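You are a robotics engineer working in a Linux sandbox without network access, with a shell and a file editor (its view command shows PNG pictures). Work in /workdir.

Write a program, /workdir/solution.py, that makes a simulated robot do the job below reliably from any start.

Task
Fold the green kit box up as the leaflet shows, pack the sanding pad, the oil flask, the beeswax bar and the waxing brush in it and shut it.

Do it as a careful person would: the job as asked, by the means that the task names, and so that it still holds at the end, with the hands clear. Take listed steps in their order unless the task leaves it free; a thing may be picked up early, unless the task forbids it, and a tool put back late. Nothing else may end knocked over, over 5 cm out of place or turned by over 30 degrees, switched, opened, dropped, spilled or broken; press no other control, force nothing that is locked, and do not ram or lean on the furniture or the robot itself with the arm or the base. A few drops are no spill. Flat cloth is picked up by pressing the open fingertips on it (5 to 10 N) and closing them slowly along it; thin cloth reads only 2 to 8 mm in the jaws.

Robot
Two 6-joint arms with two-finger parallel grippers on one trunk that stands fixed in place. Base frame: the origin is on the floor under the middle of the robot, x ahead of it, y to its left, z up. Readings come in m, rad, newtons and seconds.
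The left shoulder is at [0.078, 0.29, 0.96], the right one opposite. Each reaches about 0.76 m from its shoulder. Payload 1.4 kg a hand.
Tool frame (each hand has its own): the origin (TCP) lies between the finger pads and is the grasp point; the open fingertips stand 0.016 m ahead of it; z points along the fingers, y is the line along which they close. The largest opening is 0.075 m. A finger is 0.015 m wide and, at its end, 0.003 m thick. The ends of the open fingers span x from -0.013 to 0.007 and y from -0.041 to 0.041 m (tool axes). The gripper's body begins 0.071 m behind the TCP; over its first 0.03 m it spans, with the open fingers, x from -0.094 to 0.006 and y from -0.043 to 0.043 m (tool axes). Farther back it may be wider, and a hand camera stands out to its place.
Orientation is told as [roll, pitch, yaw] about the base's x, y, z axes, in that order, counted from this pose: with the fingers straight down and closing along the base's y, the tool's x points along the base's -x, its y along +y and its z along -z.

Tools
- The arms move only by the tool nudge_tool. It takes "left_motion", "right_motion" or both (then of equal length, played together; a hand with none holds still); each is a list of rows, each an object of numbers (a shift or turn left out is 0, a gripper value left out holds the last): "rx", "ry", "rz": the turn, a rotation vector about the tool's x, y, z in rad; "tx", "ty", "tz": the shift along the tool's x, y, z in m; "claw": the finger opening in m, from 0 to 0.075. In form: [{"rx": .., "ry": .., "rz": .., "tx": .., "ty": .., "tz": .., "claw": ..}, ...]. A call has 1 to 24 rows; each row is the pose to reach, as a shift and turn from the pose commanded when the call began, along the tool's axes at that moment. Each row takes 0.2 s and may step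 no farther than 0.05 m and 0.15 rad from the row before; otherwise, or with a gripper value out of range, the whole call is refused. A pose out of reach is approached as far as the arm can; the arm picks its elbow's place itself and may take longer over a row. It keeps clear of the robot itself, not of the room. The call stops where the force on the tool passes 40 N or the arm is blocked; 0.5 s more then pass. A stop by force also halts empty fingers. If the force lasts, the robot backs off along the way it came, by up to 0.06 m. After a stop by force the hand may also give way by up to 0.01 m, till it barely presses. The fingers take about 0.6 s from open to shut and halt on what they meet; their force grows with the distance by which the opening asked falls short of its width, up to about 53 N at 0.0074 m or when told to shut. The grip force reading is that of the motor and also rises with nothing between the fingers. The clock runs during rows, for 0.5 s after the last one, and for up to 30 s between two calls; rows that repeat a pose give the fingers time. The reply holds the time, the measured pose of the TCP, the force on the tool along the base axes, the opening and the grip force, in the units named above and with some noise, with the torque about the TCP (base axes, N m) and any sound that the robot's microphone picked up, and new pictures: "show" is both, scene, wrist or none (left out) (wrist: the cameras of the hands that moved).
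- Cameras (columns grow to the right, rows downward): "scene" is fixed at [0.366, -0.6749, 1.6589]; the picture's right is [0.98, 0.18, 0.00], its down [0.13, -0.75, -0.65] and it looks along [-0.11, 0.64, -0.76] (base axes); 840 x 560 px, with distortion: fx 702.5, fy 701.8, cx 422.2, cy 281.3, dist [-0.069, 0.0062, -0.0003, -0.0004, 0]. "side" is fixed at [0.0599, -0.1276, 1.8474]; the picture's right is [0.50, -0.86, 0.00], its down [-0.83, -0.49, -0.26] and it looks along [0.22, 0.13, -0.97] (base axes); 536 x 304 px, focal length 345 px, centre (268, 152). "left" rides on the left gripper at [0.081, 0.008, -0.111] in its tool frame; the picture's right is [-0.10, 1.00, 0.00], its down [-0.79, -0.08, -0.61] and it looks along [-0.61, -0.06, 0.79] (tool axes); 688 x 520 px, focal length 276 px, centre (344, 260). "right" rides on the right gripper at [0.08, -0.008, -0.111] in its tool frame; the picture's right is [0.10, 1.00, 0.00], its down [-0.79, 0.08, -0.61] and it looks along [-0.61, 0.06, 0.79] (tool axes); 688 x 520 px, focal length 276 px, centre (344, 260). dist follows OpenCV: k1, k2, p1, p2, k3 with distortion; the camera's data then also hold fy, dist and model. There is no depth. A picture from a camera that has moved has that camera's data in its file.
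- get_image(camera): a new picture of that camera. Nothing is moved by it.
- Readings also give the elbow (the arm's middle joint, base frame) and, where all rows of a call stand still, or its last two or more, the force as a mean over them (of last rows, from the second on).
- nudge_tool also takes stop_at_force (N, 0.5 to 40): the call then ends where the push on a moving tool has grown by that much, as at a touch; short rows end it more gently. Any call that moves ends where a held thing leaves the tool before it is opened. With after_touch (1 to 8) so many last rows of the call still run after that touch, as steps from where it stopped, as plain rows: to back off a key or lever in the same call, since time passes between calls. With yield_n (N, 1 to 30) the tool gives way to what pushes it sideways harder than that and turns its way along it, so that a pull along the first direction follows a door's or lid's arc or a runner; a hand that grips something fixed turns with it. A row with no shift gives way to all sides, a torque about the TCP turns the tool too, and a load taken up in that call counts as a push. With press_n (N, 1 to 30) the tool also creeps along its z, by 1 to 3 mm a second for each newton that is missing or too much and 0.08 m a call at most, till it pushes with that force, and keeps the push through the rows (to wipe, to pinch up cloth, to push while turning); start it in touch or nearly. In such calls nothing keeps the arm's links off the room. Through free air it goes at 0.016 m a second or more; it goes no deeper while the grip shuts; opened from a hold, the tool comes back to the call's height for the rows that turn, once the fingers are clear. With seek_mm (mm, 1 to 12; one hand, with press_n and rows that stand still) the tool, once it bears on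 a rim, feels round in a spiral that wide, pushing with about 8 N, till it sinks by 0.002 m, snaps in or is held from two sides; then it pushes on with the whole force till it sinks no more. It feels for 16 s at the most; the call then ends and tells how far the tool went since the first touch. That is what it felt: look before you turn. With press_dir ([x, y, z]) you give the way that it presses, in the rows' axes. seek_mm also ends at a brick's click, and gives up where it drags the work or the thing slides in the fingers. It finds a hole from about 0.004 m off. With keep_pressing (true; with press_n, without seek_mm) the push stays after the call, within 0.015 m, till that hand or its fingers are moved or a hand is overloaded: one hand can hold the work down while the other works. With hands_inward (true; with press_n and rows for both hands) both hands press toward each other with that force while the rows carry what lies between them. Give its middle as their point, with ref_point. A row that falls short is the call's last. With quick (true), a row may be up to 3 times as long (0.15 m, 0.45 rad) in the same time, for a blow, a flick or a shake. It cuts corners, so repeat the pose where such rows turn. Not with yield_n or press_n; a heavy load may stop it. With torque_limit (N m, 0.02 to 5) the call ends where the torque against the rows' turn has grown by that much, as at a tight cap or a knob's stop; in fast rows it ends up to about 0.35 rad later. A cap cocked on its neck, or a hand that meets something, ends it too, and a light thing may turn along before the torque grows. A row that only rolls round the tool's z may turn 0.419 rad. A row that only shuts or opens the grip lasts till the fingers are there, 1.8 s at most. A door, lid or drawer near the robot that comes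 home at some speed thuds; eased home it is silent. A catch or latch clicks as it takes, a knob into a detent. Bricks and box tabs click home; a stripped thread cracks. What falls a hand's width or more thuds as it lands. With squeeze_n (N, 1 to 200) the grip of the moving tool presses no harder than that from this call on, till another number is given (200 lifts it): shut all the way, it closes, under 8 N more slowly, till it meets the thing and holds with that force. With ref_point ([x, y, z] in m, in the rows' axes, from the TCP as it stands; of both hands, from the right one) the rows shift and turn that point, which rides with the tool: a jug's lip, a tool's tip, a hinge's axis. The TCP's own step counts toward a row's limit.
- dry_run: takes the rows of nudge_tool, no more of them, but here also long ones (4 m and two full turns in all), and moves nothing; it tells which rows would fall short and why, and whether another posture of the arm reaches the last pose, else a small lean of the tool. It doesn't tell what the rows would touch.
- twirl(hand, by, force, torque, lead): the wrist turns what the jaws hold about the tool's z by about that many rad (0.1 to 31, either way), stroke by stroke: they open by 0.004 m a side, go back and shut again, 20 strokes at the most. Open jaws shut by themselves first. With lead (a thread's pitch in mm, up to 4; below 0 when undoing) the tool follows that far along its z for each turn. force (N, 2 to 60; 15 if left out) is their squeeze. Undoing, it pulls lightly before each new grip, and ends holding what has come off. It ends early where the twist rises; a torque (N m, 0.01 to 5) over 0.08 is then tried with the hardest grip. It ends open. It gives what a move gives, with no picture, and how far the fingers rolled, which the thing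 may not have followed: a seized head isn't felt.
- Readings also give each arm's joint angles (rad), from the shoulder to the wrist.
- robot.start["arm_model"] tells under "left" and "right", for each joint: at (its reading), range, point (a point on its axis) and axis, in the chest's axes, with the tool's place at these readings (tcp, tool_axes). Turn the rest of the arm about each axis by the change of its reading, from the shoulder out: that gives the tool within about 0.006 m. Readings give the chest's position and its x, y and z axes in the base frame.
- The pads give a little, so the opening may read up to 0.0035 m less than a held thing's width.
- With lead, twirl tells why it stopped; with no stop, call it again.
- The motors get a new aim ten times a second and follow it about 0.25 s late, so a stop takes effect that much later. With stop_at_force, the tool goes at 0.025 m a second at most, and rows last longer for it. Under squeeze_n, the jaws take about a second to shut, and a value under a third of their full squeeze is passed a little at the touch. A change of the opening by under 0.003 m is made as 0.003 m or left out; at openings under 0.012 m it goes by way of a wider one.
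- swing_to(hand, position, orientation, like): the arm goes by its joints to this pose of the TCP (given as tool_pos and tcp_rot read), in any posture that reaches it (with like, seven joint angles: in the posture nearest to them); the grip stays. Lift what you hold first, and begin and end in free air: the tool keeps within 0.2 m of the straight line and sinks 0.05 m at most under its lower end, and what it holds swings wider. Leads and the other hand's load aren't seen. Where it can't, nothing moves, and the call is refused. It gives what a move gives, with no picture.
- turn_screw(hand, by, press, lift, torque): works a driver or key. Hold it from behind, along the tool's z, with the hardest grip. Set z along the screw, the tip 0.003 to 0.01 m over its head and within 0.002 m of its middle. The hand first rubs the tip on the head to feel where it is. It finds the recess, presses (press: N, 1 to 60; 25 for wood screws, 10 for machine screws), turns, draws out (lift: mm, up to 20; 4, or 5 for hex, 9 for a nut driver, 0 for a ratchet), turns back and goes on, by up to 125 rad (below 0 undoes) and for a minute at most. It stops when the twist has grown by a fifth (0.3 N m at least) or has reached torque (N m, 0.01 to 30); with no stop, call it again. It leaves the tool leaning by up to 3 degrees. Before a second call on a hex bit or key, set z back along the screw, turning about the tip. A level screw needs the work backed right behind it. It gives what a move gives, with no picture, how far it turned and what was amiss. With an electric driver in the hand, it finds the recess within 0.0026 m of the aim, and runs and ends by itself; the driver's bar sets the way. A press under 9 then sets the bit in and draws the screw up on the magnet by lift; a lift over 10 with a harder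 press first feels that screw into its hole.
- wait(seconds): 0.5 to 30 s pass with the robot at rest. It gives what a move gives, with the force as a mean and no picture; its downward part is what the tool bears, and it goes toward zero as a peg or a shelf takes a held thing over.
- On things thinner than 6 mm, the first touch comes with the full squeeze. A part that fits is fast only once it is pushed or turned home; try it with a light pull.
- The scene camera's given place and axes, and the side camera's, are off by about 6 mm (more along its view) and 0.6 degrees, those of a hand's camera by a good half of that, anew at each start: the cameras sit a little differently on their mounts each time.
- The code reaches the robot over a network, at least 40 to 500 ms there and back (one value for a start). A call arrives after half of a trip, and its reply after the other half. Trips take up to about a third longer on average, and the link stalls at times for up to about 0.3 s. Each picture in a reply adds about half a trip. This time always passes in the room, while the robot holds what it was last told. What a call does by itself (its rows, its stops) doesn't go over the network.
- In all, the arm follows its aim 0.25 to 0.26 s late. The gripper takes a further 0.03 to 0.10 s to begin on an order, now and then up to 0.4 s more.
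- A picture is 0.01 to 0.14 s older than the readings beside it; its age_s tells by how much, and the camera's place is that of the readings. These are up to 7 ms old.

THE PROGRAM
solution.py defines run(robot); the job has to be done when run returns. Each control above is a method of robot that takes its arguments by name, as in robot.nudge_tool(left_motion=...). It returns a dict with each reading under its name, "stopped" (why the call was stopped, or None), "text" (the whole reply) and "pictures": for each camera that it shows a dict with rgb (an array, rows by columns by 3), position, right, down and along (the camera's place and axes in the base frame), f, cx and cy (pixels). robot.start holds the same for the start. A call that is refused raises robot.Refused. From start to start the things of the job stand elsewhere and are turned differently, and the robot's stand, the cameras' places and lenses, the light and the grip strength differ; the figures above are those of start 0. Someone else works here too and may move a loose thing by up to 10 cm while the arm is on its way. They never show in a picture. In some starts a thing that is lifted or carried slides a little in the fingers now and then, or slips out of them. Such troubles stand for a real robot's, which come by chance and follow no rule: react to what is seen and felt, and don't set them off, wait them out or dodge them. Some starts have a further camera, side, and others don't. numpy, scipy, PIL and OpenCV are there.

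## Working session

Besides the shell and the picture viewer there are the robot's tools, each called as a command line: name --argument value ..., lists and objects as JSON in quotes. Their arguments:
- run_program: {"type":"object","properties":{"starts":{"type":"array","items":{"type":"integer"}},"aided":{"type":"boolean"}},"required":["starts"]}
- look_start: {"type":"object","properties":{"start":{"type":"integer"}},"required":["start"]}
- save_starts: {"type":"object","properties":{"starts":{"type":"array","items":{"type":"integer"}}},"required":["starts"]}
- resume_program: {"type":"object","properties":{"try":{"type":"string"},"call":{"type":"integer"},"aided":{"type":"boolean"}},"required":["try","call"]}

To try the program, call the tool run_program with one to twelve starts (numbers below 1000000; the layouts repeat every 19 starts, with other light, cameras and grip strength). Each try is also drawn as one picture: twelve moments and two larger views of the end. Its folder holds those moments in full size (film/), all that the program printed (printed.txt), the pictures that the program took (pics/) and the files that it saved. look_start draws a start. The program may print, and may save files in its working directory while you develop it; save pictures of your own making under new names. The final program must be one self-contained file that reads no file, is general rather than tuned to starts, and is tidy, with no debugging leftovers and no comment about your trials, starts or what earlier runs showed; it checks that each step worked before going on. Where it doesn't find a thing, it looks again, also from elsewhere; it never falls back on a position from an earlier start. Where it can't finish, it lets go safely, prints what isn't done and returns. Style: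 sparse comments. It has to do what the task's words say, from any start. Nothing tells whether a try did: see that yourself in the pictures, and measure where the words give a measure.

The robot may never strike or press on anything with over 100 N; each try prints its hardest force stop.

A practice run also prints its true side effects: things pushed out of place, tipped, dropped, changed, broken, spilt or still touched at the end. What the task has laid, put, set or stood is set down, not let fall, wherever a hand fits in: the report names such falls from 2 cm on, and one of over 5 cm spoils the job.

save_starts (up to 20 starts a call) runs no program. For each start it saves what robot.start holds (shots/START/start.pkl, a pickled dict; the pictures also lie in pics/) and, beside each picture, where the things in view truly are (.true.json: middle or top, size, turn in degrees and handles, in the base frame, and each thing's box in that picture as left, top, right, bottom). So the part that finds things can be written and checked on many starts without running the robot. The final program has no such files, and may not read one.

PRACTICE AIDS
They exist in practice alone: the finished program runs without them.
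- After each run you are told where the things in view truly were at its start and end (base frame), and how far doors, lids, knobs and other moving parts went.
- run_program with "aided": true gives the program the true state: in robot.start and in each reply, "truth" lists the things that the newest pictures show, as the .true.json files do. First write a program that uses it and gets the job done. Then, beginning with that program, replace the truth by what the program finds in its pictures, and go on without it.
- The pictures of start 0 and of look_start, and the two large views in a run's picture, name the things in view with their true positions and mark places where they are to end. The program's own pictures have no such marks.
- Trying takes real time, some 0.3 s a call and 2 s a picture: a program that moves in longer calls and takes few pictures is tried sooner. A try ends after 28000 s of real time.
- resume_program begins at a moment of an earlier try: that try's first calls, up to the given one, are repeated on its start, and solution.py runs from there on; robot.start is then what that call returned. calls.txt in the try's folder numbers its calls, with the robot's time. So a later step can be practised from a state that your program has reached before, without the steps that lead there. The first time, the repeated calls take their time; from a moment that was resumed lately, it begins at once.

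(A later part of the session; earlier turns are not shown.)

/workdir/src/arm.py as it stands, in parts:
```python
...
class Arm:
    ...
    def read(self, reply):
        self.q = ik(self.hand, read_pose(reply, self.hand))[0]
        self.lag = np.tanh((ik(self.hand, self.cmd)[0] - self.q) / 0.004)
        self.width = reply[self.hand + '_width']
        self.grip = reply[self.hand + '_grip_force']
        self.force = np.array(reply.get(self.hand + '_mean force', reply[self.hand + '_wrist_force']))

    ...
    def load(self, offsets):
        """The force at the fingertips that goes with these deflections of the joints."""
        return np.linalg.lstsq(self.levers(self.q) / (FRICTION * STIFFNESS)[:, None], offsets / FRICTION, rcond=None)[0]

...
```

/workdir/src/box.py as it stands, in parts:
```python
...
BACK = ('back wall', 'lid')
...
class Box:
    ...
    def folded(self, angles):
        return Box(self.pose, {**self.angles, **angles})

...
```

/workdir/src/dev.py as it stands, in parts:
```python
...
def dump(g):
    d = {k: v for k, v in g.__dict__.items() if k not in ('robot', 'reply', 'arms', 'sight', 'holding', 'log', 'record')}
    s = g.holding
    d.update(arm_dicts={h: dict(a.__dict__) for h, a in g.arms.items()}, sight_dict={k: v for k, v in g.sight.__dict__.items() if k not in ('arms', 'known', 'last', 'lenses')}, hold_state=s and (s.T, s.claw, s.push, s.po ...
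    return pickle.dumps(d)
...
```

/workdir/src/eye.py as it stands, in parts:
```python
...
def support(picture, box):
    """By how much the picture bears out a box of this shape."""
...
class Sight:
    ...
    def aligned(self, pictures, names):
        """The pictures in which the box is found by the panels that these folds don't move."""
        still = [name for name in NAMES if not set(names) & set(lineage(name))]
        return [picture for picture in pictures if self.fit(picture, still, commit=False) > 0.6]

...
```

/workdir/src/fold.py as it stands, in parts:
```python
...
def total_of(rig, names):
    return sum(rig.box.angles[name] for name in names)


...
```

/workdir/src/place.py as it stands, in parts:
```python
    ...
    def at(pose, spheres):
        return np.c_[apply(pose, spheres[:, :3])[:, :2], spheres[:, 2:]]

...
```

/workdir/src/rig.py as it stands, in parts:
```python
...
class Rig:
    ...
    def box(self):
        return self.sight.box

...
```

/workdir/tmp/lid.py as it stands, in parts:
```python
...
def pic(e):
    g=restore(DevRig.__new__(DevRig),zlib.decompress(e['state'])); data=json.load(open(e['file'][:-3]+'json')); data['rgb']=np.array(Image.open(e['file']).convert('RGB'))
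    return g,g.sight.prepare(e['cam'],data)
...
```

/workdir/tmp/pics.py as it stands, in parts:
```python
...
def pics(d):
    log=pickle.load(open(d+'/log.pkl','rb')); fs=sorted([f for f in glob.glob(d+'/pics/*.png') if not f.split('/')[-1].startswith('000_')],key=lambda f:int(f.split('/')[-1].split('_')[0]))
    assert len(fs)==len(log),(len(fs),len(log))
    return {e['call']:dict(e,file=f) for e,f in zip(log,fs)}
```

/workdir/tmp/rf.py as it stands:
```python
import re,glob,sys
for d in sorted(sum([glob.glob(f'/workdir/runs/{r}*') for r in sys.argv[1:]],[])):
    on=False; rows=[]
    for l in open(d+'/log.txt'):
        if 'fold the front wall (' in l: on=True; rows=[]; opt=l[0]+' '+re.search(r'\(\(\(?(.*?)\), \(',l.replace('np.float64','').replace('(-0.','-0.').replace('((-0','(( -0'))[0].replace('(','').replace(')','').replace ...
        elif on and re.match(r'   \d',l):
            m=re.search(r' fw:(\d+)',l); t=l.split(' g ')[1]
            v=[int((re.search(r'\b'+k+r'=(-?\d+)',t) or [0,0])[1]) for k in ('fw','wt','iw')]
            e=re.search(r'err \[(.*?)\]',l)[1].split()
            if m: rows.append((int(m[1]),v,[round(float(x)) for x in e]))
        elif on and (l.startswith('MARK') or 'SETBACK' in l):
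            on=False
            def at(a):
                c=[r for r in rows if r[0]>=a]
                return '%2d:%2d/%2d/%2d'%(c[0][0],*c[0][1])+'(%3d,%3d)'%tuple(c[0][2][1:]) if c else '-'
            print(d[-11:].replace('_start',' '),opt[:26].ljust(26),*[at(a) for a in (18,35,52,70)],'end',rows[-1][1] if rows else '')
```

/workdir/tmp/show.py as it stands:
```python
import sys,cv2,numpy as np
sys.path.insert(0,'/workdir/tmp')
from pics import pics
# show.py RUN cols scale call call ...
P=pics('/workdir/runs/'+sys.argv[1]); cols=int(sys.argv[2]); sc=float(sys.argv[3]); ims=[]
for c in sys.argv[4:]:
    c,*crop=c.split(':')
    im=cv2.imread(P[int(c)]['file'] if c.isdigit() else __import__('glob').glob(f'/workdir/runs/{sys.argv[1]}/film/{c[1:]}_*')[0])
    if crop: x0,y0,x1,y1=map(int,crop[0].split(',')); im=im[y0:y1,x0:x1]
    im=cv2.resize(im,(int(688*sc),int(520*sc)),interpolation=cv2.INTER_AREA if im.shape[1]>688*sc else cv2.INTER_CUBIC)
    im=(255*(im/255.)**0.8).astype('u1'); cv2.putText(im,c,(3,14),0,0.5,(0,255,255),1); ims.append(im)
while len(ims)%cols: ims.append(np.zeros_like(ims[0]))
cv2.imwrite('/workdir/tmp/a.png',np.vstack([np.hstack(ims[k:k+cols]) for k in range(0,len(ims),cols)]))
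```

```bash
cd /workdir && python3 - <<'E'
s=open('tmp/rf.py').read()
a=s.index("opt=l[0]"); b=s.index("\n",a)
s=s[:a]+"opt=l[0]+' '+','.join(re.findall(r'-?[\\d.]+',l.replace('np.float64',''))[:5])"+s[b:]
open('tmp/rf.py','w').write(s)
E
python3 tmp/rf.py 052 051
```

```text
051 57 l 0.055,-15,0,0,28         27:26/12/54(  0,  0) 35:37/12/53( -2,  0) 53:52/11/52(  4,  0) 71:73/11/54(  0, -1) end [91, 57, 122]
051 58 l 0.055,-15,0,0,28         26:25/12/58(  0, -2) 35:34/12/57(  0, -1) 53:51/11/56(  4, -1) 71:72/11/57( -1, -1) end [90, 58, 122]
051 59 l 0.055,-15,0,0,28         26:22/37/34( -1, -1) 35:32/38/33( -2, -1) 53:49/37/30(  4, -1) 70:66/38/31(  4, -1) end [91, 58, 122]
051 62 l 0.055,-15,0,0,28         26:27/13/54( -1,  1) 35:35/12/55(  0,  0) 53:54/10/51(  2,  0) 71:72/11/54(  3, -1) end [91, 57, 122]
051 63 l 0.055,-15,0,0,28         18:15/35/31(  2, -1) 36:34/37/30( -1,  0) 54:54/36/27(  1,  0) 72:72/35/26(  1,  0) end [91, 57, 122]
051 64 l 0.055,-15,0,0,28         20:21/18/44(  2,  0) 38:39/18/44(  2,  0) 55:58/17/42(  1,  0) 73:77/16/40(  1,  1) end [91, 58, 122]
051 66 l 0.055,-15,0,0,28         21:20/17/49(  3, -2) 39:40/16/49(  0,  0) 56:57/16/48(  3,  0) 73:79/15/46( -2, -1) end [91, 58, 122]
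051 66 l 0.055,-15,12,0,28        50:52/30/74(  1,  0) 50:52/30/74(  1,  0) 60:59/31/78(  1, -3) 71:65/32/79(  4, -4) end [91, 4, 109]
051 66 l 0.055,-15,0,0,28         63:57/10/75( -1, -2) 63:57/10/75( -1, -2) 63:57/10/75( -1, -2) 76:62/11/79(  3, -4) end [91, 28, 70]
051 66 l 0.055,-15,0,0,28         70:64/11/77(  2, -4) 70:64/11/77(  2, -4) 70:64/11/77(  2, -4) 70:64/11/77(  2, -4) end [92, 12, 82]
051 66 l 0.055,-15,12,0,28        67:61/10/76(  2, -2) 67:61/10/76(  2, -2) 67:61/10/76(  2, -2) 84:70/12/80(  8, -8) end [91, 58, 122]
051 67 l 0.055,-15,0,0,28         25:21/42/28( -1, -1) 43:38/41/24(  4, -1) 52:48/42/24(  1, -1) 70:68/42/24(  2,  0) end [90, 38, 92]
051 67 l 0.055,-15,0,0,28         67:62/24/63(  0, -4) 67:62/24/63(  0, -4) 67:62/24/63(  0, -4) 84:70/26/64(  6, -7) end [90, 58, 122]
051 71 l 0.055,-15,0,0,28         20:17/12/57(  1, -2) 38:36/12/55(  0, -1) 55:52/11/56(  4, -1) 73:74/10/52(  1,  1) end [91, 57, 122]
051 73 l 0.055,-15,0,0,28         18:13/26/46(  1, -3) 36:34/26/44( -1, -2) 54:53/24/40(  2,  0) 72:71/24/41(  1,  0) end [91, 57, 122]
051 74 r -0.025,-15,0,180,28      18:16/36/29(  1, -2) 37:32/40/28(  2, -4) 54:56/37/24(  0,  0) 72:74/36/23(  1,  1) end [91, 57, 122]
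051 74 r -0.025,-15,0,180,28      18:90/88/92(  3, -1) 37:90/88/92(  1, -6) 54:90/88/92(  4, -2) 72:90/88/92(  7, -5) end [90, 84, 97]
051 75 l 0.055,-15,0,0,28         18:15/28/42(  1, -2) 36:34/28/40(  1, -2) 54:55/26/37(  2,  1) 72:74/26/38( -2, -1) end [90, 58, 122]
052 76 l 0.055,-15,0,0,28         27:26/42/25( -2,  0) 36:34/42/25( -1, -1) 53:51/40/22(  4,  0) 71:70/42/23(  2, -1) end [91, 57, 122]
052 77 l 0.055,-15,0,0,28         18:16/12/57(  2, -3) 37:36/11/54(  2,  0) 54:57/11/53(  0,  1) 72:75/10/54( -1,  0) end [91, 57, 122]
052 78 l 0.055,-15,0,0,28         20:16/12/59(  2, -1) 38:34/12/60(  0,  0) 55:51/11/60(  3,  0) 73:68/11/62(  1, -2) end [90, 58, 122]
052 79 l 0.055,-15,0,0,28         27:22/41/33( -4, -2) 36:32/40/30( -1, -1) 53:49/39/28(  3, -1) 71:69/39/28(  0, -1) end [90, 58, 122]
052 81 l 0.055,-15,0,0,28         21:20/12/56(  2,  0) 38:38/12/57(  1, -1) 56:57/10/53(  2,  0) 73:75/10/55(  1, -1) end [91, 57, 122]
052 83 l 0.055,-15,0,0,28         26:22/34/39( -2, -1) 35:31/34/39( -1, -1) 53:48/34/36(  2, -1) 71:67/33/36(  0,  0) end [90, 58, 122]
052 86 l 0.055,-15,0,0,28         19:15/19/49(  2, -2) 37:34/19/51(  0, -1) 55:53/18/50(  1, -1) 72:73/16/47(  1,  1) end [91, 57, 122]
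052 88 l 0.055,-15,0,0,28         18:15/14/55(  0, -2) 36:35/13/56( -2, -1) 54:54/11/52(  2,  0) 71:73/10/53(  0,  0) end [91, 58, 122]
052 90 l 0.055,-15,0,0,28         21:18/12/58(  2, -2) 39:37/11/56(  3, -1) 56:55/11/56(  3, -1) 74:74/10/55(  0,  1) end [91, 57, 122]
052 92 l 0.055,-15,0,0,28         18:15/13/58(  0, -1) 36:33/12/58(  2, -2) 54:54/10/55(  2,  0) 71:73/10/56(  0, -1) end [91, 57, 122]
052 93 r -0.04,-15,0,180,28       20:16/13/58(  2, -2) 38:27/13/73( -3, -4) 55:10/ 0/36( -7,  0) 73:10/ 0/36(  5, -5) end [10, 0, 36]
052 93 r -0.055,-15,0,180,28      25:26/ 7/60(  0,  0) 43:33/ 9/66(  8, -5) 52:46/ 9/66(  1,  1) 70:38/ 6/58(  4,  0) end [92, 12, 88]
052 93 r -0.055,-15,0,180,28      - - - - end 
052 93 r 0.055,-15,-12,0,28       - - - - end 
052 93 r -0.055,-15,24,180,28     33:59/ 2/53(  1, -3) 50:71/ 2/53(  3, -6) 67:78/ 3/59(  4, -4) 83:89/ 4/61(  6, -6) end [98, 8, 74]
052 94 l 0.055,-15,0,0,28         18:14/15/54(  2, -2) 37:33/15/55(  1, -1) 54:52/14/54(  1,  0) 72:69/15/57(  0, -2) end [90, 58, 122]
```

```bash
cd /workdir && cat tmp/off.py | head -40; grep -n "def decide" -A30 src/eye.py; grep -n "def aligned" -A16 src/eye.py; grep -n "def expect" -A8 src/eye.py; grep -n "def let_go" -A14 src/*.py | cut -d- -f3-; grep -n "def resistance" -A8 src/*.py | cut -d- -f3-; grep -n "^CREASE" src/*.py
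```

```text
# offline: load a checkpoint
import sys,glob,os; os.chdir('/workdir/tmp')
for f in 'kin arm box geo eye items rig survey fold place pack shut job dev'.split():
    if os.path.exists(f'/workdir/src/{f}.py'): exec(compile(open(f'/workdir/src/{f}.py').read(), f, 'exec'))
def ck(run,mark):
    g=DevRig.__new__(DevRig); restore(g, zlib.decompress(base64.b64decode(open(glob.glob(f'/workdir/runs/{run}*/ck_{mark}_*.txt')[0]).read()))); return g
def why(g,hand,steps,rival=None):
    for s in steps:
        c,q=g.reach_cost(hand,s.T); r=g.room_cost(hand,s,q,rival); print(f'  reach {c:.1f} room {r:.1f}',deg(q).round(),{k:round(v*1000) for k,v in g.tight.items() if v<0})
class Ideal:
    """a robot that goes exactly where it's told"""
    class Refused(Exception): pass
    def __init__(s,g): s.g=g; s.w={h:g.arms[h].width for h in HANDS}; s.calls=0; s.rows=0
    def reply(s):
        r=dict(stopped=None,text='click click',time=0)
        for h,a in s.g.arms.items():
            T=fk(h,a.aim); r.update({h+'_tool_pos':T[:3,3],h+'_tcp_rot':Rot.from_matrix(T[:3,:3]@DOWN.T).as_euler('xyz'),h+'_width':s.w[h],h+"_grip_force":0,h+"_joint angles":[0]*7,h+'_wrist_force':np.zeros(3)})
        return r
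    def nudge_tool(s,**k):
        s.calls+=1
        for h in HANDS:
            for w in k.get(h+'_motion') or []: s.w[h]=w.get('claw',s.w[h]) if k.get('squeeze_n',99)>20 else 0.035 if k['squeeze_n']==20 else s.w[h]; s.rows+=1
            if k.get('squeeze_n')==40 and k.get(h+'_motion'): s.w[h]=0.01
        return s.reply()
    def wait(s,**k): return s.reply()
    def swing_to(s,**k): return s.reply()
def dry(g):
    g.robot=Ideal(g); g.look=lambda *c:1.0; g.snap=lambda *c:None; g.mark=lambda n:None; g.clicks=0; g.record=[]
def fresh(n):
    """a rig at a start, with the box found"""
    f=f'/workdir/tmp/fresh_{n}.pkl'
    if os.path.exists(f): return restore(DevRig.__new__(DevRig),open(f,'rb').read())
    class R: start=pickle.load(open(f'/workdir/shots/{n}/start.pkl','rb')); Refused=Exception
    g=DevRig(R)
    P=[g.sight.prepare(c,d) for c,d in R.start['pictures'].items()]
    find_box(g,P); g.leaflet=find_leaflet(g,P)
    import json
    for p in glob.glob(f'/workdir/shots/{n}/pics/*.true.json'):
        d=json.load(open(p)); g.seen(dict(text='',truth=d if isinstance(d,list) else d['things']))
    open(f,'wb').write(dump(g)); return g
311:    def decide(self, pictures, guesses):
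312-        """Takes up the guess at some folds that the pictures bear out best, and tells by how much it beats any that is unlike it."""
313-        box = self.box
314-        angles = np.array([list(guess.values()) for guess in guesses])
315-        scores = np.array([sum(support(picture, box.folded(guess)) for picture in pictures) for guess in guesses])
316-        best = np.argmax(scores - np.minimum(2, np.abs(angles - [box.angles[name] for name in guesses[0]]).sum(1) / 15))
317-        self.expect(guesses[best], 2.5)
318-        return scores[best] - scores[np.abs((angles - angles[best]).sum(1)) > 10].max()
319-
320-    def match_outline(self, pictures, guesses):
321-        """Takes up the guess at some folds, and the pose near by, with which the box covers the green in the pictures best."""
322-        angles, start = self.box.angles, self.x[self.BOX:self.BOX + 3].copy()
323-
324-        def score(pose, guess):
325-            box = Box(frame(expm(EZ * pose[2]), (*pose[:2], TABLE)), {**angles, **guess})
326-            return sum(coverage(picture, box) for picture in pictures) - 0.2 * np.linalg.norm((pose - start)[:2]) ** 2
327-
328-        def settled(guess, pose, scales):
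329-            best = score(pose, guess)
330-            for scale in scales:
331-                for step in np.vstack([np.eye(3), -np.eye(3)]) * [0.001, 0.001, 0.007] * scale:
332-                    while (trial := score(pose + step, guess)) > best:
333-                        best, pose = trial, pose + step
334-            return best, guess, pose
335-
336-        ranked = sorted(guesses, key=lambda guess: -score(start, guess))
337-        _, guess, pose = max((settled(guess, start, (20, 8)) for guess in ranked[:4] + guesses[::-5]), key=lambda trial: trial[0])
338-        ranked = sorted(guesses, key=lambda guess: -score(pose, guess))
339-        _, guess, pose = max((settled(guess, pose, (4, 4, 1.5)) for guess in ranked[:4]), key=lambda trial: trial[0])
340-        self.x[self.BOX:self.BOX + 3] = pose
341-        self.expect(guess, 4)
306:    def aligned(self, pictures, names):
307-        """The pictures in which the box is found by the panels that these folds don't move."""
308-        still = [name for name in NAMES if not set(names) & set(lineage(name))]
309-        return [picture for picture in pictures if self.fit(picture, still, commit=False) > 0.6]
310-
311-    def decide(self, pictures, guesses):
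312-        """Takes up the guess at some folds that the pictures bear out best, and tells by how much it beats any that is unlike it."""
313-        box = self.box
314-        angles = np.array([list(guess.values()) for guess in guesses])
315-        scores = np.array([sum(support(picture, box.folded(guess)) for picture in pictures) for guess in guesses])
316-        best = np.argmax(scores - np.minimum(2, np.abs(angles - [box.angles[name] for name in guesses[0]]).sum(1) / 15))
317-        self.expect(guesses[best], 2.5)
318-        return scores[best] - scores[np.abs((angles - angles[best]).sum(1)) > 10].max()
319-
320-    def match_outline(self, pictures, guesses):
321-        """Takes up the guess at some folds, and the pose near by, with which the box covers the green in the pictures best."""
322-        angles, start = self.box.angles, self.x[self.BOX:self.BOX + 3].copy()
213:    def expect(self, angles, doubt=3.0):
214-        for name, angle in angles.items():
215-            i = self.BOX + 2 + NAMES.index(name)
216-            self.x[i], self.cov[i], self.cov[:, i] = angle, 0, 0
217-            self.cov[i, i] = doubt ** 2
218-
219-    def doubt(self, names, by):
220-        i = [self.BOX + 2 + NAMES.index(name) for name in names]
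221-        self.cov[i, i] += by ** 2
src/fold.py:95:def let_go(rig, rise=1):
    hand, step, tipped = rig.holder, rig.holding, rig.sight.tipped
    rig.holder, rig.sight.tipped = None, False
    if hand:
        rig.send({hand: [Step(step.T, 0.0, step.push * part, step.point) for part in (0.6, 0.3, 0)]})
        rig.withdraw(hand, 0.03 + 0.025 * (tipped or not rise), rise=rise)


def swept_card(boxes):
    """Points on the edges of the panels that move from box to box, as spheres that may be passed more closely than an arm."""
    pts = [np.zeros((0, 3))]
    for a, b in zip(boxes, boxes[1:]):
        change = {name: b.angles[name] - angle for name, angle in a.angles.items()}
        moving = [any(abs(change[link]) > 3 for link in lineage(name)) for name in NAMES]
        for t in np.linspace(0, 1, int(sum(map(abs, change.values())) / 8) + 2):
src/fold.py:15:def resistance(name, angle, rest):
    """The moment of a crease that is bent on from where it rests. A side's ears come down on the flat walls and must bend too."""
    return CREASE * PANELS[name].width * (np.clip((angle - rest) / (12 + 0.9 * rest), 0, 1) + name.endswith('side') * np.interp(angle, (130, 145), (0, 1)))


def hand_axes(F, tilt, lean, roll):
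    """Pointing at a panel that lies flat in F, tilted over its crease and leaning along it; at roll 0 the jaws close across it."""
    return F[:3, :3] @ turn(EY, -tilt) @ turn(EX, -lean) @ turn(EZ, roll) @ tool(-EZ, x=EY)

src/fold.py:4:CREASE = 1.2  # N m that a metre of crease resists with
```

```bash
cd /workdir && cat tmp/pics.py; grep -l "match_outline" tmp/*.py; f=$(grep -l "match_outline" tmp/*.py | xargs ls -t | head -1); echo $f; cat $f | head -40; grep -n "def prepare" -A14 src/eye.py;  grep -n "^def support" -A22 src/eye.py; grep -n "^def coverage" -A16 src/eye.py
```

```text
import pickle,glob,re
def pics(d):
    log=pickle.load(open(d+'/log.pkl','rb')); fs=sorted([f for f in glob.glob(d+'/pics/*.png') if not f.split('/')[-1].startswith('000_')],key=lambda f:int(f.split('/')[-1].split('_')[0]))
    assert len(fs)==len(log),(len(fs),len(log))
    return {e['call']:dict(e,file=f) for e,f in zip(log,fs)}
tmp/lid.py
tmp/lid.py
exec(open('/workdir/tmp/off.py').read())
from pics import pics
import json; from PIL import Image
def pic(e):
    g=restore(DevRig.__new__(DevRig),zlib.decompress(e['state'])); data=json.load(open(e['file'][:-3]+'json')); data['rgb']=np.array(Image.open(e['file']).convert('RGB'))
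    return g,g.sight.prepare(e['cam'],data)
def test(run,base,calls):
    P=pics('/workdir/runs/'+run); g,_=pic(P[base]); ps=[pic(P[c]) for c in calls if c in P]
    g.true,g.things=ps[-1][0].true,ps[-1][0].things
    for _,p in ps: p.pixel=np.linalg.norm(g.box.pose[:3,3]-p.pose[:3,3])/p.focal[0]
    t=time.time(); g.sight.match_outline([p for _,p in ps],LID_SHAPES)
    print(run,[p.camera for _,p in ps],f'{time.time()-t:.1f}s',{k:(g.box.angles[k],round(g.true[k])) for k in SHUT},g.errors()[:26], 'fit',[round(g.sight.fit(p,commit=False),2) for _,p in ps])
if __name__=='__main__':
  test('045_start25',1067,[1067,1068]); test('045_start25',1067,[1068]); test('045_start25',1067,[1080,1081,1082,1083]); test('045_start25',1067,[1080,1081,1082,1083,1090,1091])
  test('045_start37',756,[756,757]); test('045_start37',756,[769,770,771,772]); test('045_start37',756,[757]); test('045_start37',756,range(840,846));
  test('045_start36',881,[881,882]); test('045_start36',881,[882])
248:    def prepare(self, name, data):
249-        picture, C = Picture(name, data), self.camera(name)
250-        for hand, arm in self.arms.items():
251-            spheres = arm_spheres(hand, arm.pose, arm.width, arm.q)
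252-            picture.hide(C, spheres[SETBACK < 0.1] if hand == name else spheres, 0.005 if hand == name else 0.015)
253-        picture.greenness = np.clip(2 * picture.green / GREEN - 1, -1, 1) * picture.clear
254-        picture.pose, picture.pixel = C, np.linalg.norm(self.box.pose[:3, 3] - C[:3, 3]) / picture.focal[0]
255-        picture.shake = 0.4 + 0.4 * np.linalg.norm(self.arms[name].strain) if name in HANDS else 0.05 + 0.4 * (self.box.angles['front wall'] > 45)
256-        return picture
257-
258-    def see_fingers(self, picture):
259-        arm = self.arms[picture.camera]
260-        for side in (1, -1) if arm.width > 0.03 else (0,) if arm.width < 0.001 else ():
261-            def pixel(x):
262-                return picture.project(arm.camera_mount(x[self.PARTS[arm.hand]]), [APEX + [0, side * (arm.width / 2 + APEX_Y), 0]])[0]
138:def support(picture, box):
139-    """By how much the picture bears out a box of this shape."""
140-    C = box.pose @ picture.view
141-    pts, uv, across, _ = visible_edges(picture, C, box)
142-    spread = 0.7 + 0.0015 * picture.focal[0] / ((pts - C[:3, 3]) @ C[:3, 2])
143-    miss = find_edges(picture, uv, across, 2 * spread + 1)
144-    return (np.nan_to_num(np.exp(-0.5 * (miss / spread) ** 2)) - 0.35).sum()
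145-
146-
147-def coverage(picture, box):
148-    """The green area that the box's shape takes up in the picture, less the area that it takes up without green."""
149-    C, mask = picture.pose, np.zeros(picture.green.shape, np.uint8)
150-    for F, solid in zip(box.frames.values(), SOLIDS):
151-        pts = apply(F, solid)
152-        if ((pts - C[:3, 3]) @ C[:3, 2]).min() > 0.01:
153-            cv2.fillConvexPoly(mask, cv2.convexHull(np.int32(8 * picture.project(C, pts))), 1, shift=3)
154-    return cv2.mean(picture.greenness, mask)[0] * cv2.countNonZero(mask) * picture.pixel ** 2
155-
156-
157-def edge_slopes(picture, C, box, pts, across, owner, tipped):
158-    """How the edges shift in the picture with the camera's pose, the box's pose and its folds."""
159-    q = (pts - C[:3, 3]) @ C[:3, :3]
160-    own = np.c_[across, -(across * q[:, :2]).sum(1) / q[:, 2]] * picture.focal[0] / q[:, 2:]
147:def coverage(picture, box):
148-    """The green area that the box's shape takes up in the picture, less the area that it takes up without green."""
149-    C, mask = picture.pose, np.zeros(picture.green.shape, np.uint8)
150-    for F, solid in zip(box.frames.values(), SOLIDS):
151-        pts = apply(F, solid)
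152-        if ((pts - C[:3, 3]) @ C[:3, 2]).min() > 0.01:
153-            cv2.fillConvexPoly(mask, cv2.convexHull(np.int32(8 * picture.project(C, pts))), 1, shift=3)
154-    return cv2.mean(picture.greenness, mask)[0] * cv2.countNonZero(mask) * picture.pixel ** 2
155-
156-
157-def edge_slopes(picture, C, box, pts, across, owner, tipped):
158-    """How the edges shift in the picture with the camera's pose, the box's pose and its folds."""
159-    q = (pts - C[:3, 3]) @ C[:3, :3]
160-    own = np.c_[across, -(across * q[:, :2]).sum(1) / q[:, 2]] * picture.focal[0] / q[:, 2:]
161-    world = own @ C[:3, :3].T
162-    F = np.array(list(box.frames.values()))[1:]
163-    folds = -np.einsum('nhi,hi->nh', np.cross(pts[:, None] - F[:, :3, 3], world[:, None]), F[:, :3, 1]) * (CARRIES[owner] * 1 - tipped * (np.array(NAMES[1:]) == 'back wall')) * rad(1)
```

```bash
cd /workdir && export OMP_NUM_THREADS=1 OPENBLAS_NUM_THREADS=1 && cat > tmp/tk.py <<'E'
exec(open('/workdir/tmp/lid.py').read().split('def test')[0])
import re
cases=[]
for d in sorted(glob.glob('/workdir/runs/05[12]_*')):
    L=open(d+'/log.txt').read().split('MARK packed')
    if len(L)<2: continue
    L=L[1].split('\n')
    for i,l in enumerate(L):
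        m=re.match(r'  (\d+) look scene (left|right) ',l)
        if m and 'fl:109 err' in L[i-1]: cases.append((d,int(m[1]),re.search(r'bw=(\d+) li=(\d+) fl=(\d+)',L[i-1])))
out=[]
for d,c,m in cases:
    if not m: continue
    P=pics(d); out.append((d,c,P[c-1],P[c],[int(x) for x in m.groups()]))
pickle.dump(out,open('/workdir/tmp/tk.pkl','wb')); print(len(out))
E
python3 tmp/tk.py && cat > tmp/tk2.py <<'E'
exec(open('/workdir/tmp/lid.py').read().split('def test')[0])
cases=pickle.load(open('/workdir/tmp/tk.pkl','rb'))
k=int(sys.argv[1])
for d,c,a,b,true in cases[k::2]:
    g,p=pic(b); _,s=pic(a); t=time.time()
    seen=total_of(g,BACK); ps=g.sight.aligned([s,p],['back wall'])
    G=[{'back wall':86,'lid':seen+x-86,'flap':f} for x in range(-4,17,2) for f in range(66,130,6)]
    res=[]
    for sel in ([q for q in ps if q.camera=='scene'],[q for q in ps if q.camera!='scene'],ps):
        if not sel: res.append('      -      '); continue
        S=np.array([sum(support(q,g.box.folded(x)) for q in sel) for x in G]); x=G[S.argmax()]
        res.append('%3d/%3d s%3d'%(86+x['lid']-true[0]-true[1],x['flap']-true[2],S.max()))
    print(d[-11:],c,'seen %d'%seen,'true',true[0]+true[1],true[2],*res,'%.1fs'%(time.time()-t),sep=' | ')
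E
python3 tmp/tk2.py 0 > tmp/o0 & python3 tmp/tk2.py 1 > tmp/o1; wait; sort tmp/o0 tmp/o1
```

```text
36
051_start57 | 1071 | seen 144 | true | 118 | 72 |  22/ -6 s 23 |       -       |  22/ -6 s 23 | 1.3s
051_start57 | 1142 | seen 145 | true | 127 | 119 |  16/-35 s 17 |  14/-41 s 22 |  14/-17 s 38 | 2.4s
051_start57 | 1219 | seen 148 | true | 107 | 62 |       -       |       -       |       -       | 0.0s
051_start57 | 1319 | seen 148 | true | 126 | 104 |       -       |       -       |       -       | 0.1s
051_start57 | 1415 | seen 148 | true | 95 | 72 |  69/ -6 s  6 |  61/ 48 s  3 |  69/ 12 s  5 | 2.1s
051_start57 | 801 | seen 143 | true | 124 | 45 |  17/ 21 s 11 |       -       |  17/ 21 s 11 | 1.3s
051_start57 | 871 | seen 148 | true | 130 | 48 |       -       |       -       |       -       | 0.0s
051_start57 | 972 | seen 148 | true | 126 | 71 |  36/ -5 s 13 |  20/ -5 s  9 |  20/ -5 s 23 | 2.5s
051_start58 | 792 | seen 144 | true | 149 | 125 |       -       |       -       |       -       | 0.1s
051_start59 | 889 | seen 147 | true | 149 | 114 |       -       |       -       |       -       | 0.1s
051_start63 | 812 | seen 145 | true | 148 | 118 |       -       |  -4/-46 s 12 |  -4/-46 s 12 | 1.2s
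051_start64 | 830 | seen 146 | true | 145 | 118 |   1/-52 s 20 |       -       |   1/-52 s 20 | 1.2s
051_start66 | 930 | seen 143 | true | 150 | 108 |       -       |       -       |       -       | 0.1s
051_start67 | 797 | seen 148 | true | 149 | 113 |       -       |  -2/-47 s 12 |  -2/-47 s 12 | 1.2s
051_start71 | 767 | seen 146 | true | 146 | 120 |       -       |       -       |       -       | 0.0s
051_start73 | 866 | seen 147 | true | 146 | 118 |       -       |       -       |       -       | 0.1s
051_start74 | 846 | seen 146 | true | 147 | 117 |       -       |       -       |       -       | 0.0s
051_start74 | 975 | seen 148 | true | 145 | 130 |       -       |       -       |       -       | 0.0s
051_start75 | 677 | seen 150 | true | 137 | 133 |  29/-67 s  9 |       -       |  29/-67 s  9 | 1.2s
052_start76 | 830 | seen 147 | true | 150 | 103 |       -       |       -       |       -       | 0.1s
052_start77 | 747 | seen 145 | true | 157 | 71 |       -       |       -       |       -       | 0.0s
052_start77 | 844 | seen 146 | true | 150 | 103 |       -       |  -1/ 17 s 30 |  -1/ 17 s 30 | 1.2s
052_start77 | 905 | seen 148 | true | 148 | 113 |       -       |       -       |       -       | 0.0s
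052_start79 | 882 | seen 146 | true | 151 | 100 |   0/-34 s 14 |       -       |   0/-34 s 14 | 1.3s
052_start79 | 944 | seen 146 | true | 150 | 108 |  -1/-42 s 16 |       -       |  -1/-42 s 16 | 1.4s
052_start81 | 869 | seen 147 | true | 151 | 101 |       -       |   0/-35 s 13 |   0/-35 s 13 | 1.3s
052_start83 | 826 | seen 146 | true | 150 | 101 |       -       |  12/-29 s  9 |  12/-29 s  9 | 1.4s
052_start83 | 909 | seen 147 | true | 150 | 103 |       -       |       -       |       -       | 0.0s
052_start86 | 780 | seen 146 | true | 153 | 103 |       -       |       -       |       -       | 0.1s
052_start88 | 847 | seen 146 | true | 152 | 98 |       -       |       -       |       -       | 0.0s
052_start88 | 909 | seen 148 | true | 148 | 108 |       -       |  10/-42 s 11 |  10/-42 s 11 | 1.1s
052_start90 | 785 | seen 146 | true | 151 | 98 |   0/-32 s 14 |       -       |   0/-32 s 14 | 1.0s
052_start92 | 1050 | seen 145 | true | 149 | 105 |   0/-39 s 25 |   2/-39 s  8 |   0/-39 s 32 | 2.2s
052_start94 | 1128 | seen 165 | true | 162 | 91 |       -       |   0/  5 s 16 |   0/  5 s 16 | 1.1s
052_start94 | 787 | seen 143 | true | 155 | 73 |       -       |       -       |       -       | 0.1s
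052_start94 | 850 | seen 147 | true | 150 | 102 |       -       |   0/-18 s 34 |   0/-18 s 34 | 1.2s
```

```bash
cd /workdir && python3 tmp/show.py 052_start94 3 0.62 777 778 787 786 841 850 && cp tmp/a.png tmp/b.png && python3 tmp/show.py 052_start83 3 0.62 817 826 825 && python3 -c "
import cv2,numpy as np
cv2.imwrite('/workdir/tmp/a.png',np.vstack([cv2.imread('/workdir/tmp/b.png'),cv2.imread('/workdir/tmp/a.png')]))"
```

```text
(no output)
```

View /workdir/tmp/a.png

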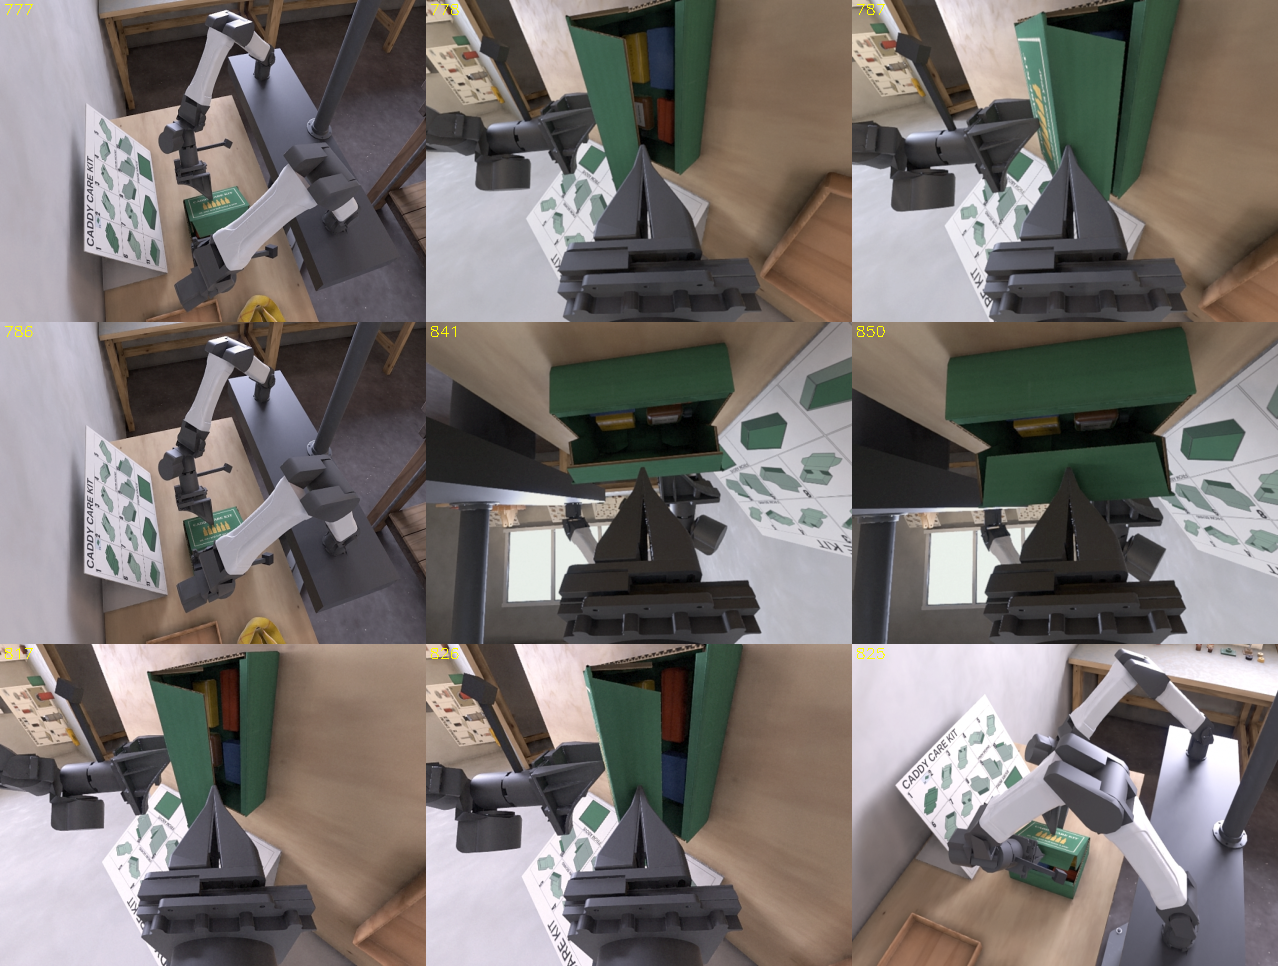

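```bash
cd /workdir && cat > tmp/ld.py <<'E'
import re,glob,sys
for d in sorted(sum([glob.glob(f'/workdir/runs/{r}*') for r in sys.argv[1:]],[])):
    L=open(d+'/log.txt').read().split('MARK packed')
    if len(L)<2 or d.endswith('t57'): continue
    for A in re.split(r'\n[lr] shut the lid',L[1])[1:]:
        A=A.split('\n'); ks=[i for i,l in enumerate(A) if re.match(r'  \d+ look scene (left|right)',l)]
        if len(ks)<2: continue
        def tr(l):
            g=lambda k:int((re.search(r'\b'+k+r'=(-?\d+)',l) or [0,0])[1]); m=re.search(r'\| ([\d.]+) (-?[\d.]+)',l)
            return g('bw')+g('li'),g('fl'),float(m[2])*1000
        rows=[tr(l) for l in A[ks[-1]+1:ks[-1]+17:2] if re.match(r'   \d',l)]
        pre=tr(A[ks[0]-1]); at=tr(A[ks[0]+1]); first=tr(A[ks[0]+3]) if len(A)>ks[0]+3 else at
        end=[l for l in A if l.startswith('=>')]
        print(d[-11:].replace('_start',' '),f'{pre[0]} >{at[0]} {at[2]-pre[2]:+.0f} >{first[0]} |',' '.join(f'{a}/{b}' for a,b,_ in rows),f'| {rows[-1][2]-at[2]:+.0f}',tr(end[0])[:2] if end else '')
E
python3 tmp/ld.py 051 052; diff old/ctx17/shut.py src/shut.py | head -30
```

```text
051 58 146 >142 +9 >148 | 149/125 153/126 156/128 160/131 163/132 166/132 168/135 168/134 | +7 (183, 85)
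051 59 146 >145 +1 >148 | 149/114 151/116 155/116 157/118 160/120 164/121 166/122 168/122 | -1 (183, 85)
051 63 144 >144 +1 >145 | 148/124 150/128 153/129 156/130 159/131 162/132 165/133 166/133 | +2 (183, 85)
051 64 145 >145 +1 >146 | 146/117 148/117 151/120 154/122 157/125 161/127 164/129 166/128 | +5 (183, 85)
051 66 146 >142 +6 >146 | 150/109 154/113 157/114 160/115 163/117 166/122 170/123 170/124 | +3 (183, 85)
051 67 146 >147 +0 >147 | 149/116 152/119 154/119 157/123 160/125 164/126 166/127 168/127 | +1 (183, 85)
051 71 144 >145 +1 >146 | 146/120 149/124 152/127 155/128 158/130 161/132 164/136 165/136 | +7 (183, 85)
051 73 146 >146 +1 >147 | 146/119 149/123 151/125 154/126 158/127 161/127 164/128 167/128 | +1 (183, 85)
051 74 146 >146 -1 >147 | 147/124 147/128 150/129 150/134 152/137 156/140 158/143 162/153 | -16 (105, 85)
051 74 148 >148 -2 >146 | 145/130 147/132 149/133 152/135 155/136 158/138 161/138 164/139 | -12 (177, 90)
051 75 147 >141 +10 >142 | 138/136 138/139 142/141 144/144 147/146 150/148 152/147 153/145 | +18 (99, -8)
051 75 129 >131 +11 >131 | 137/-8 135/-8 138/-8 141/-8 143/-8 147/-8 149/-8 152/-8 | +2 (100, -7)
052 76 146 >146 +1 >147 | 150/103 153/107 156/107 159/108 161/110 164/111 168/112 171/112 | -2 (183, 85)
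052 77 146 >145 +6 >154 | 157/71 161/71 164/69 166/68 170/62 173/51 174/42 175/37 | -7 (103, 44)
052 77 149 >148 +1 >149 | 150/104 152/93 156/83 160/76 164/72 167/67 171/64 171/61 | +7 (105, 47)
052 77 142 >145 +2 >148 | 148/113 150/112 154/110 156/111 160/112 162/112 164/116 165/122 | +0 (183, 85)
052 79 146 >146 +1 >147 | 151/101 157/81 162/77 163/77 163/76 163/76 163/76 163/76 | -7 (101, 48)
052 79 148 >148 +0 >150 | 150/106 152/107 156/106 157/107 161/107 164/107 168/108 170/108 | -1 (183, 85)
052 81 146 >146 +0 >147 | 152/101 155/99 157/97 160/97 162/97 165/97 169/97 171/98 | -4 (183, 85)
052 83 144 >145 +0 >147 | 151/98 155/95 160/86 162/85 162/85 162/85 162/85 162/85 | -5 (101, 45)
052 83 146 >149 +1 >150 | 150/112 154/112 155/112 159/113 161/112 164/113 165/114 166/122 | +0 (183, 85)
052 86 145 >146 +0 >150 | 153/103 156/104 157/103 161/103 164/104 168/105 171/105 172/105 | -1 (183, 85)
052 88 144 >145 +0 >146 | 152/98 157/86 161/84 162/83 162/83 162/83 162/83 162/83 | -9 (101, 44)
052 88 146 >148 +0 >148 | 148/109 150/112 154/112 156/113 159/113 162/113 164/114 168/114 | -1 (183, 85)
052 90 145 >146 +0 >149 | 152/100 156/96 160/92 161/90 161/90 163/95 166/97 170/100 | -6 (183, 85)
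052 92 146 >145 +2 >146 | 149/106 153/106 156/106 160/106 163/105 165/105 169/106 171/108 | -1 (182, 85)
052 94 147 >143 +8 >152 | 155/73 158/72 162/68 166/62 170/56 174/45 176/30 177/22 | -5 (103, 40)
38c38,39
<         forward = max(0.0, -(tucking.push + load * normal) @ way) if tucking else 0.0
---
>         drag = -now.frames['lid'][:3, 0] * load * np.interp(total, (125, 145, 175), (0, 0.35, 0))  # so that the push doesn't slide the box
>         forward = max(0.0, -(tucking.push + load * normal + drag) @ way) if tucking else 0.0
40c41
<         return Step(T @ frame(p=(0, -side * claw / 2, 0)), claw, more * normal + forward * way, point, now, normal, load)
---
>         return Step(T @ frame(p=(0, -side * claw / 2, 0)), claw, more * normal + drag + forward * way, point, now, normal, load)
53c54
<         return Step(T, 0.0, now.frames['flap'][:3, 2] * resistance('flap', flap, kept) / 0.03, box=now)
---
>         return Step(T, 0.0, now.frames['flap'][:3, 2] * resistance('flap', flap, kept) / 0.043, box=now)
150c151,155
<         rig.sight.match_outline(pictures + rig.pictures(hand, 'scene'), LID_SHAPES)
---
>         pictures += rig.pictures(hand, 'scene')
>         rig.sight.match_outline(pictures, LID_SHAPES)
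>     if rig.box.angles['lid'] < 70:
>         wall, lid = (rig.box.angles[name] for name in BACK)
>         rig.sight.match_outline(pictures, [{'back wall': wall + a, 'lid': lid + b, 'flap': flap} for a, b, flap in product((0, 4, -4), (0, 5, -5), (55, 70, 85))])Traceback (most recent call last):
  File "/workdir/tmp/ld.py", line 14, in <module>
    print(d[-11:].replace('_start',' '),f'{pre[0]} >{at[0]} {at[2]-pre[2]:+.0f} >{first[0]} |',' '.join(f'{a}/{b}' for a,b,_ in rows),f'| {rows[-1][2]-at[2]:+.0f}',tr(end[0])[:2] if end else '')
                                                                                                                                           ~~~~^^^^
IndexError: list index out of range
```

```bash
cd /workdir && awk '/MARK packed/{f=1} f' runs/052_start94/log.txt | sed 's/fw=[0-9]* wt=[0-9]* iw=[0-9]*//; s/ls=[0-9]* //; s/rs=[0-9]* //; s/lfe=[0-9]* //; s/rfe=[0-9]* //; s/lbe=[0-9]* //; s/rbe=[0-9]* //; s/ w [0-9]*.[-0-9]* g [0-9]*//; s/lw=[0-9]* rw=[0-9]* //' | awk '($1>=850 && $1<=860 && $2=="l") || ($1>=1113 && $1<=1138 && $2!="r")' | cut -c1-120; python3 tmp/show.py 052_start94 3 0.62 1119 1128 1127
```

```text
   851 l bw:88 li:60 err [-0.4  1.  -1.1] load [ 0.4 -4.7 -2.1]  bw=84 li=66 fl=106 | 0.375 0.160 -178
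   852 l bw:88 err [0.2 0.4 0.5] load [ 0.6 -4.6 -1.8]  bw=84 li=68 fl=106 | 0.374 0.159 -178
   853 l bw:88 li:66 err [-0.1  1.4 -1.5] load [ 0.3 -4.9 -1.9]  bw=85 li=70 fl=106 | 0.374 0.159 -178
   854 l bw:88 li:69 err [-0.5 -0.5 -1.6] load [ 0.3 -3.9 -0. ]  bw=86 li=74 fl=100 | 0.374 0.159 -178
   855 l bw:88 li:72 err [-0.5 -3.3  0.8] load [ 0.3 -3.2 -0.1]  bw=86 li=76 fl=92 | 0.374 0.160 -177
   856 l bw:88 li:76 err [-2.4 -7.4  1.6] load [ 0.3 -2.1  1.3]  bw=86 li=76 fl=91 | 0.374 0.161 -177
   857 l bw:88 li:79 err [-2.6 -8.7  5.5] load [ 0.7 -2.8 -2.7]  bw=88 li=74 fl=93 | 0.374 0.162 -177
   858 l bw:88 li:82 err [ -0.1 -14.9  15. ] load [ 0.7 -2.4 -5.6]  bw=90 li=72 fl=95 | 0.374 0.162 -177
  1113 look right 0.85 [-1.5 -0.1  0.1] pose [-3.8 -4. ] 0.5 iw:95/91
  1119 look scene left 0.58 [-0.1 -0.8  0.5] pose [-3.8 -5. ] 0.5 iw:95/91
   1120 l  err [-2.3  1.7 -2.2] load [0.1 0.1 0.3]  bw=86 li=76 fl=91 | 0.403 0.179 -176
   1121 l  err [-0.4  1.8  0.4] load [ 0.1 -0.4 -0.3]  bw=86 li=76 fl=91 | 0.403 0.179 -176
   1122 l fl:95 err [2.  3.2 1.3] load [-0.3 -1.6 -1.9]  bw=86 li=76 fl=91 | 0.403 0.179 -176
   1123 l fl:98 err [ 1.2 -1.2  1.2] load [-0.2 -0.8 -0.2]  bw=86 li=76 fl=91 | 0.403 0.179 -176
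   1124 l fl:102 err [-2.1 -4.7 -0.3] load [0.3 0.  0.5]  bw=86 li=76 fl=91 | 0.403 0.179 -176
   1125 l fl:105 err [ 0.2 -6.1  1.3] load [0.4 0.  0.6]  bw=86 li=76 fl=91 | 0.403 0.180 -176
   1126 l fl:109 err [ 0.9 -7.   2.4] load [0.3 0.1 0.7]  bw=86 li=76 fl=91 | 0.403 0.180 -176
  1128 look scene left 0.62 [-0.5 -3.1 -0.4] pose [-4.1 -3.3] 0.0 iw:95/91 fl:109/91
   1129 l bw:86 li:79 err [ 0.6 -6.5  1.5] load [ 0.4 -0.1  0. ]  bw=86 li=76 fl=91 | 0.403 0.181 -176
   1130 l bw:87 li:79 err [ 0.6 -6.9  2.1] load [ 0.5 -0.1  0.1]  bw=86 li=76 fl=91 | 0.403 0.181 -176
   1131 l bw:87 li:79 err [ 1.3 -6.3  0.6] load [ 0.5 -0.2  0. ]  bw=86 li=76 fl=91 | 0.403 0.181 -176
   1132 l bw:88 li:80 err [ 6.  -6.6  2.1] load [-0.3  0.1  0.4]  bw=86 li=76 fl=91 | 0.403 0.181 -176
   1133 l bw:88 li:80 err [ 6.4 -6.3  3. ] load [-0.3 -0.1  0. ]  bw=86 li=76 fl=91 | 0.403 0.182 -176
   1134 l bw:88 li:81 err [ 4.8 -4.7  1.1] load [-0.3 -0.5 -0.5]  bw=86 li=76 fl=91 | 0.403 0.182 -176
   1135 l bw:88 li:81 err [ 4.1 -6.1  1.8] load [-0.2 -0.2 -0. ]  bw=86 li=76 fl=91 | 0.403 0.182 -176
   1136 l bw:88 li:82 err [ 2.7 -6.7  1.1] load [-0.4  0.2  0.6]  bw=86 li=76 fl=91 | 0.403 0.182 -176
```

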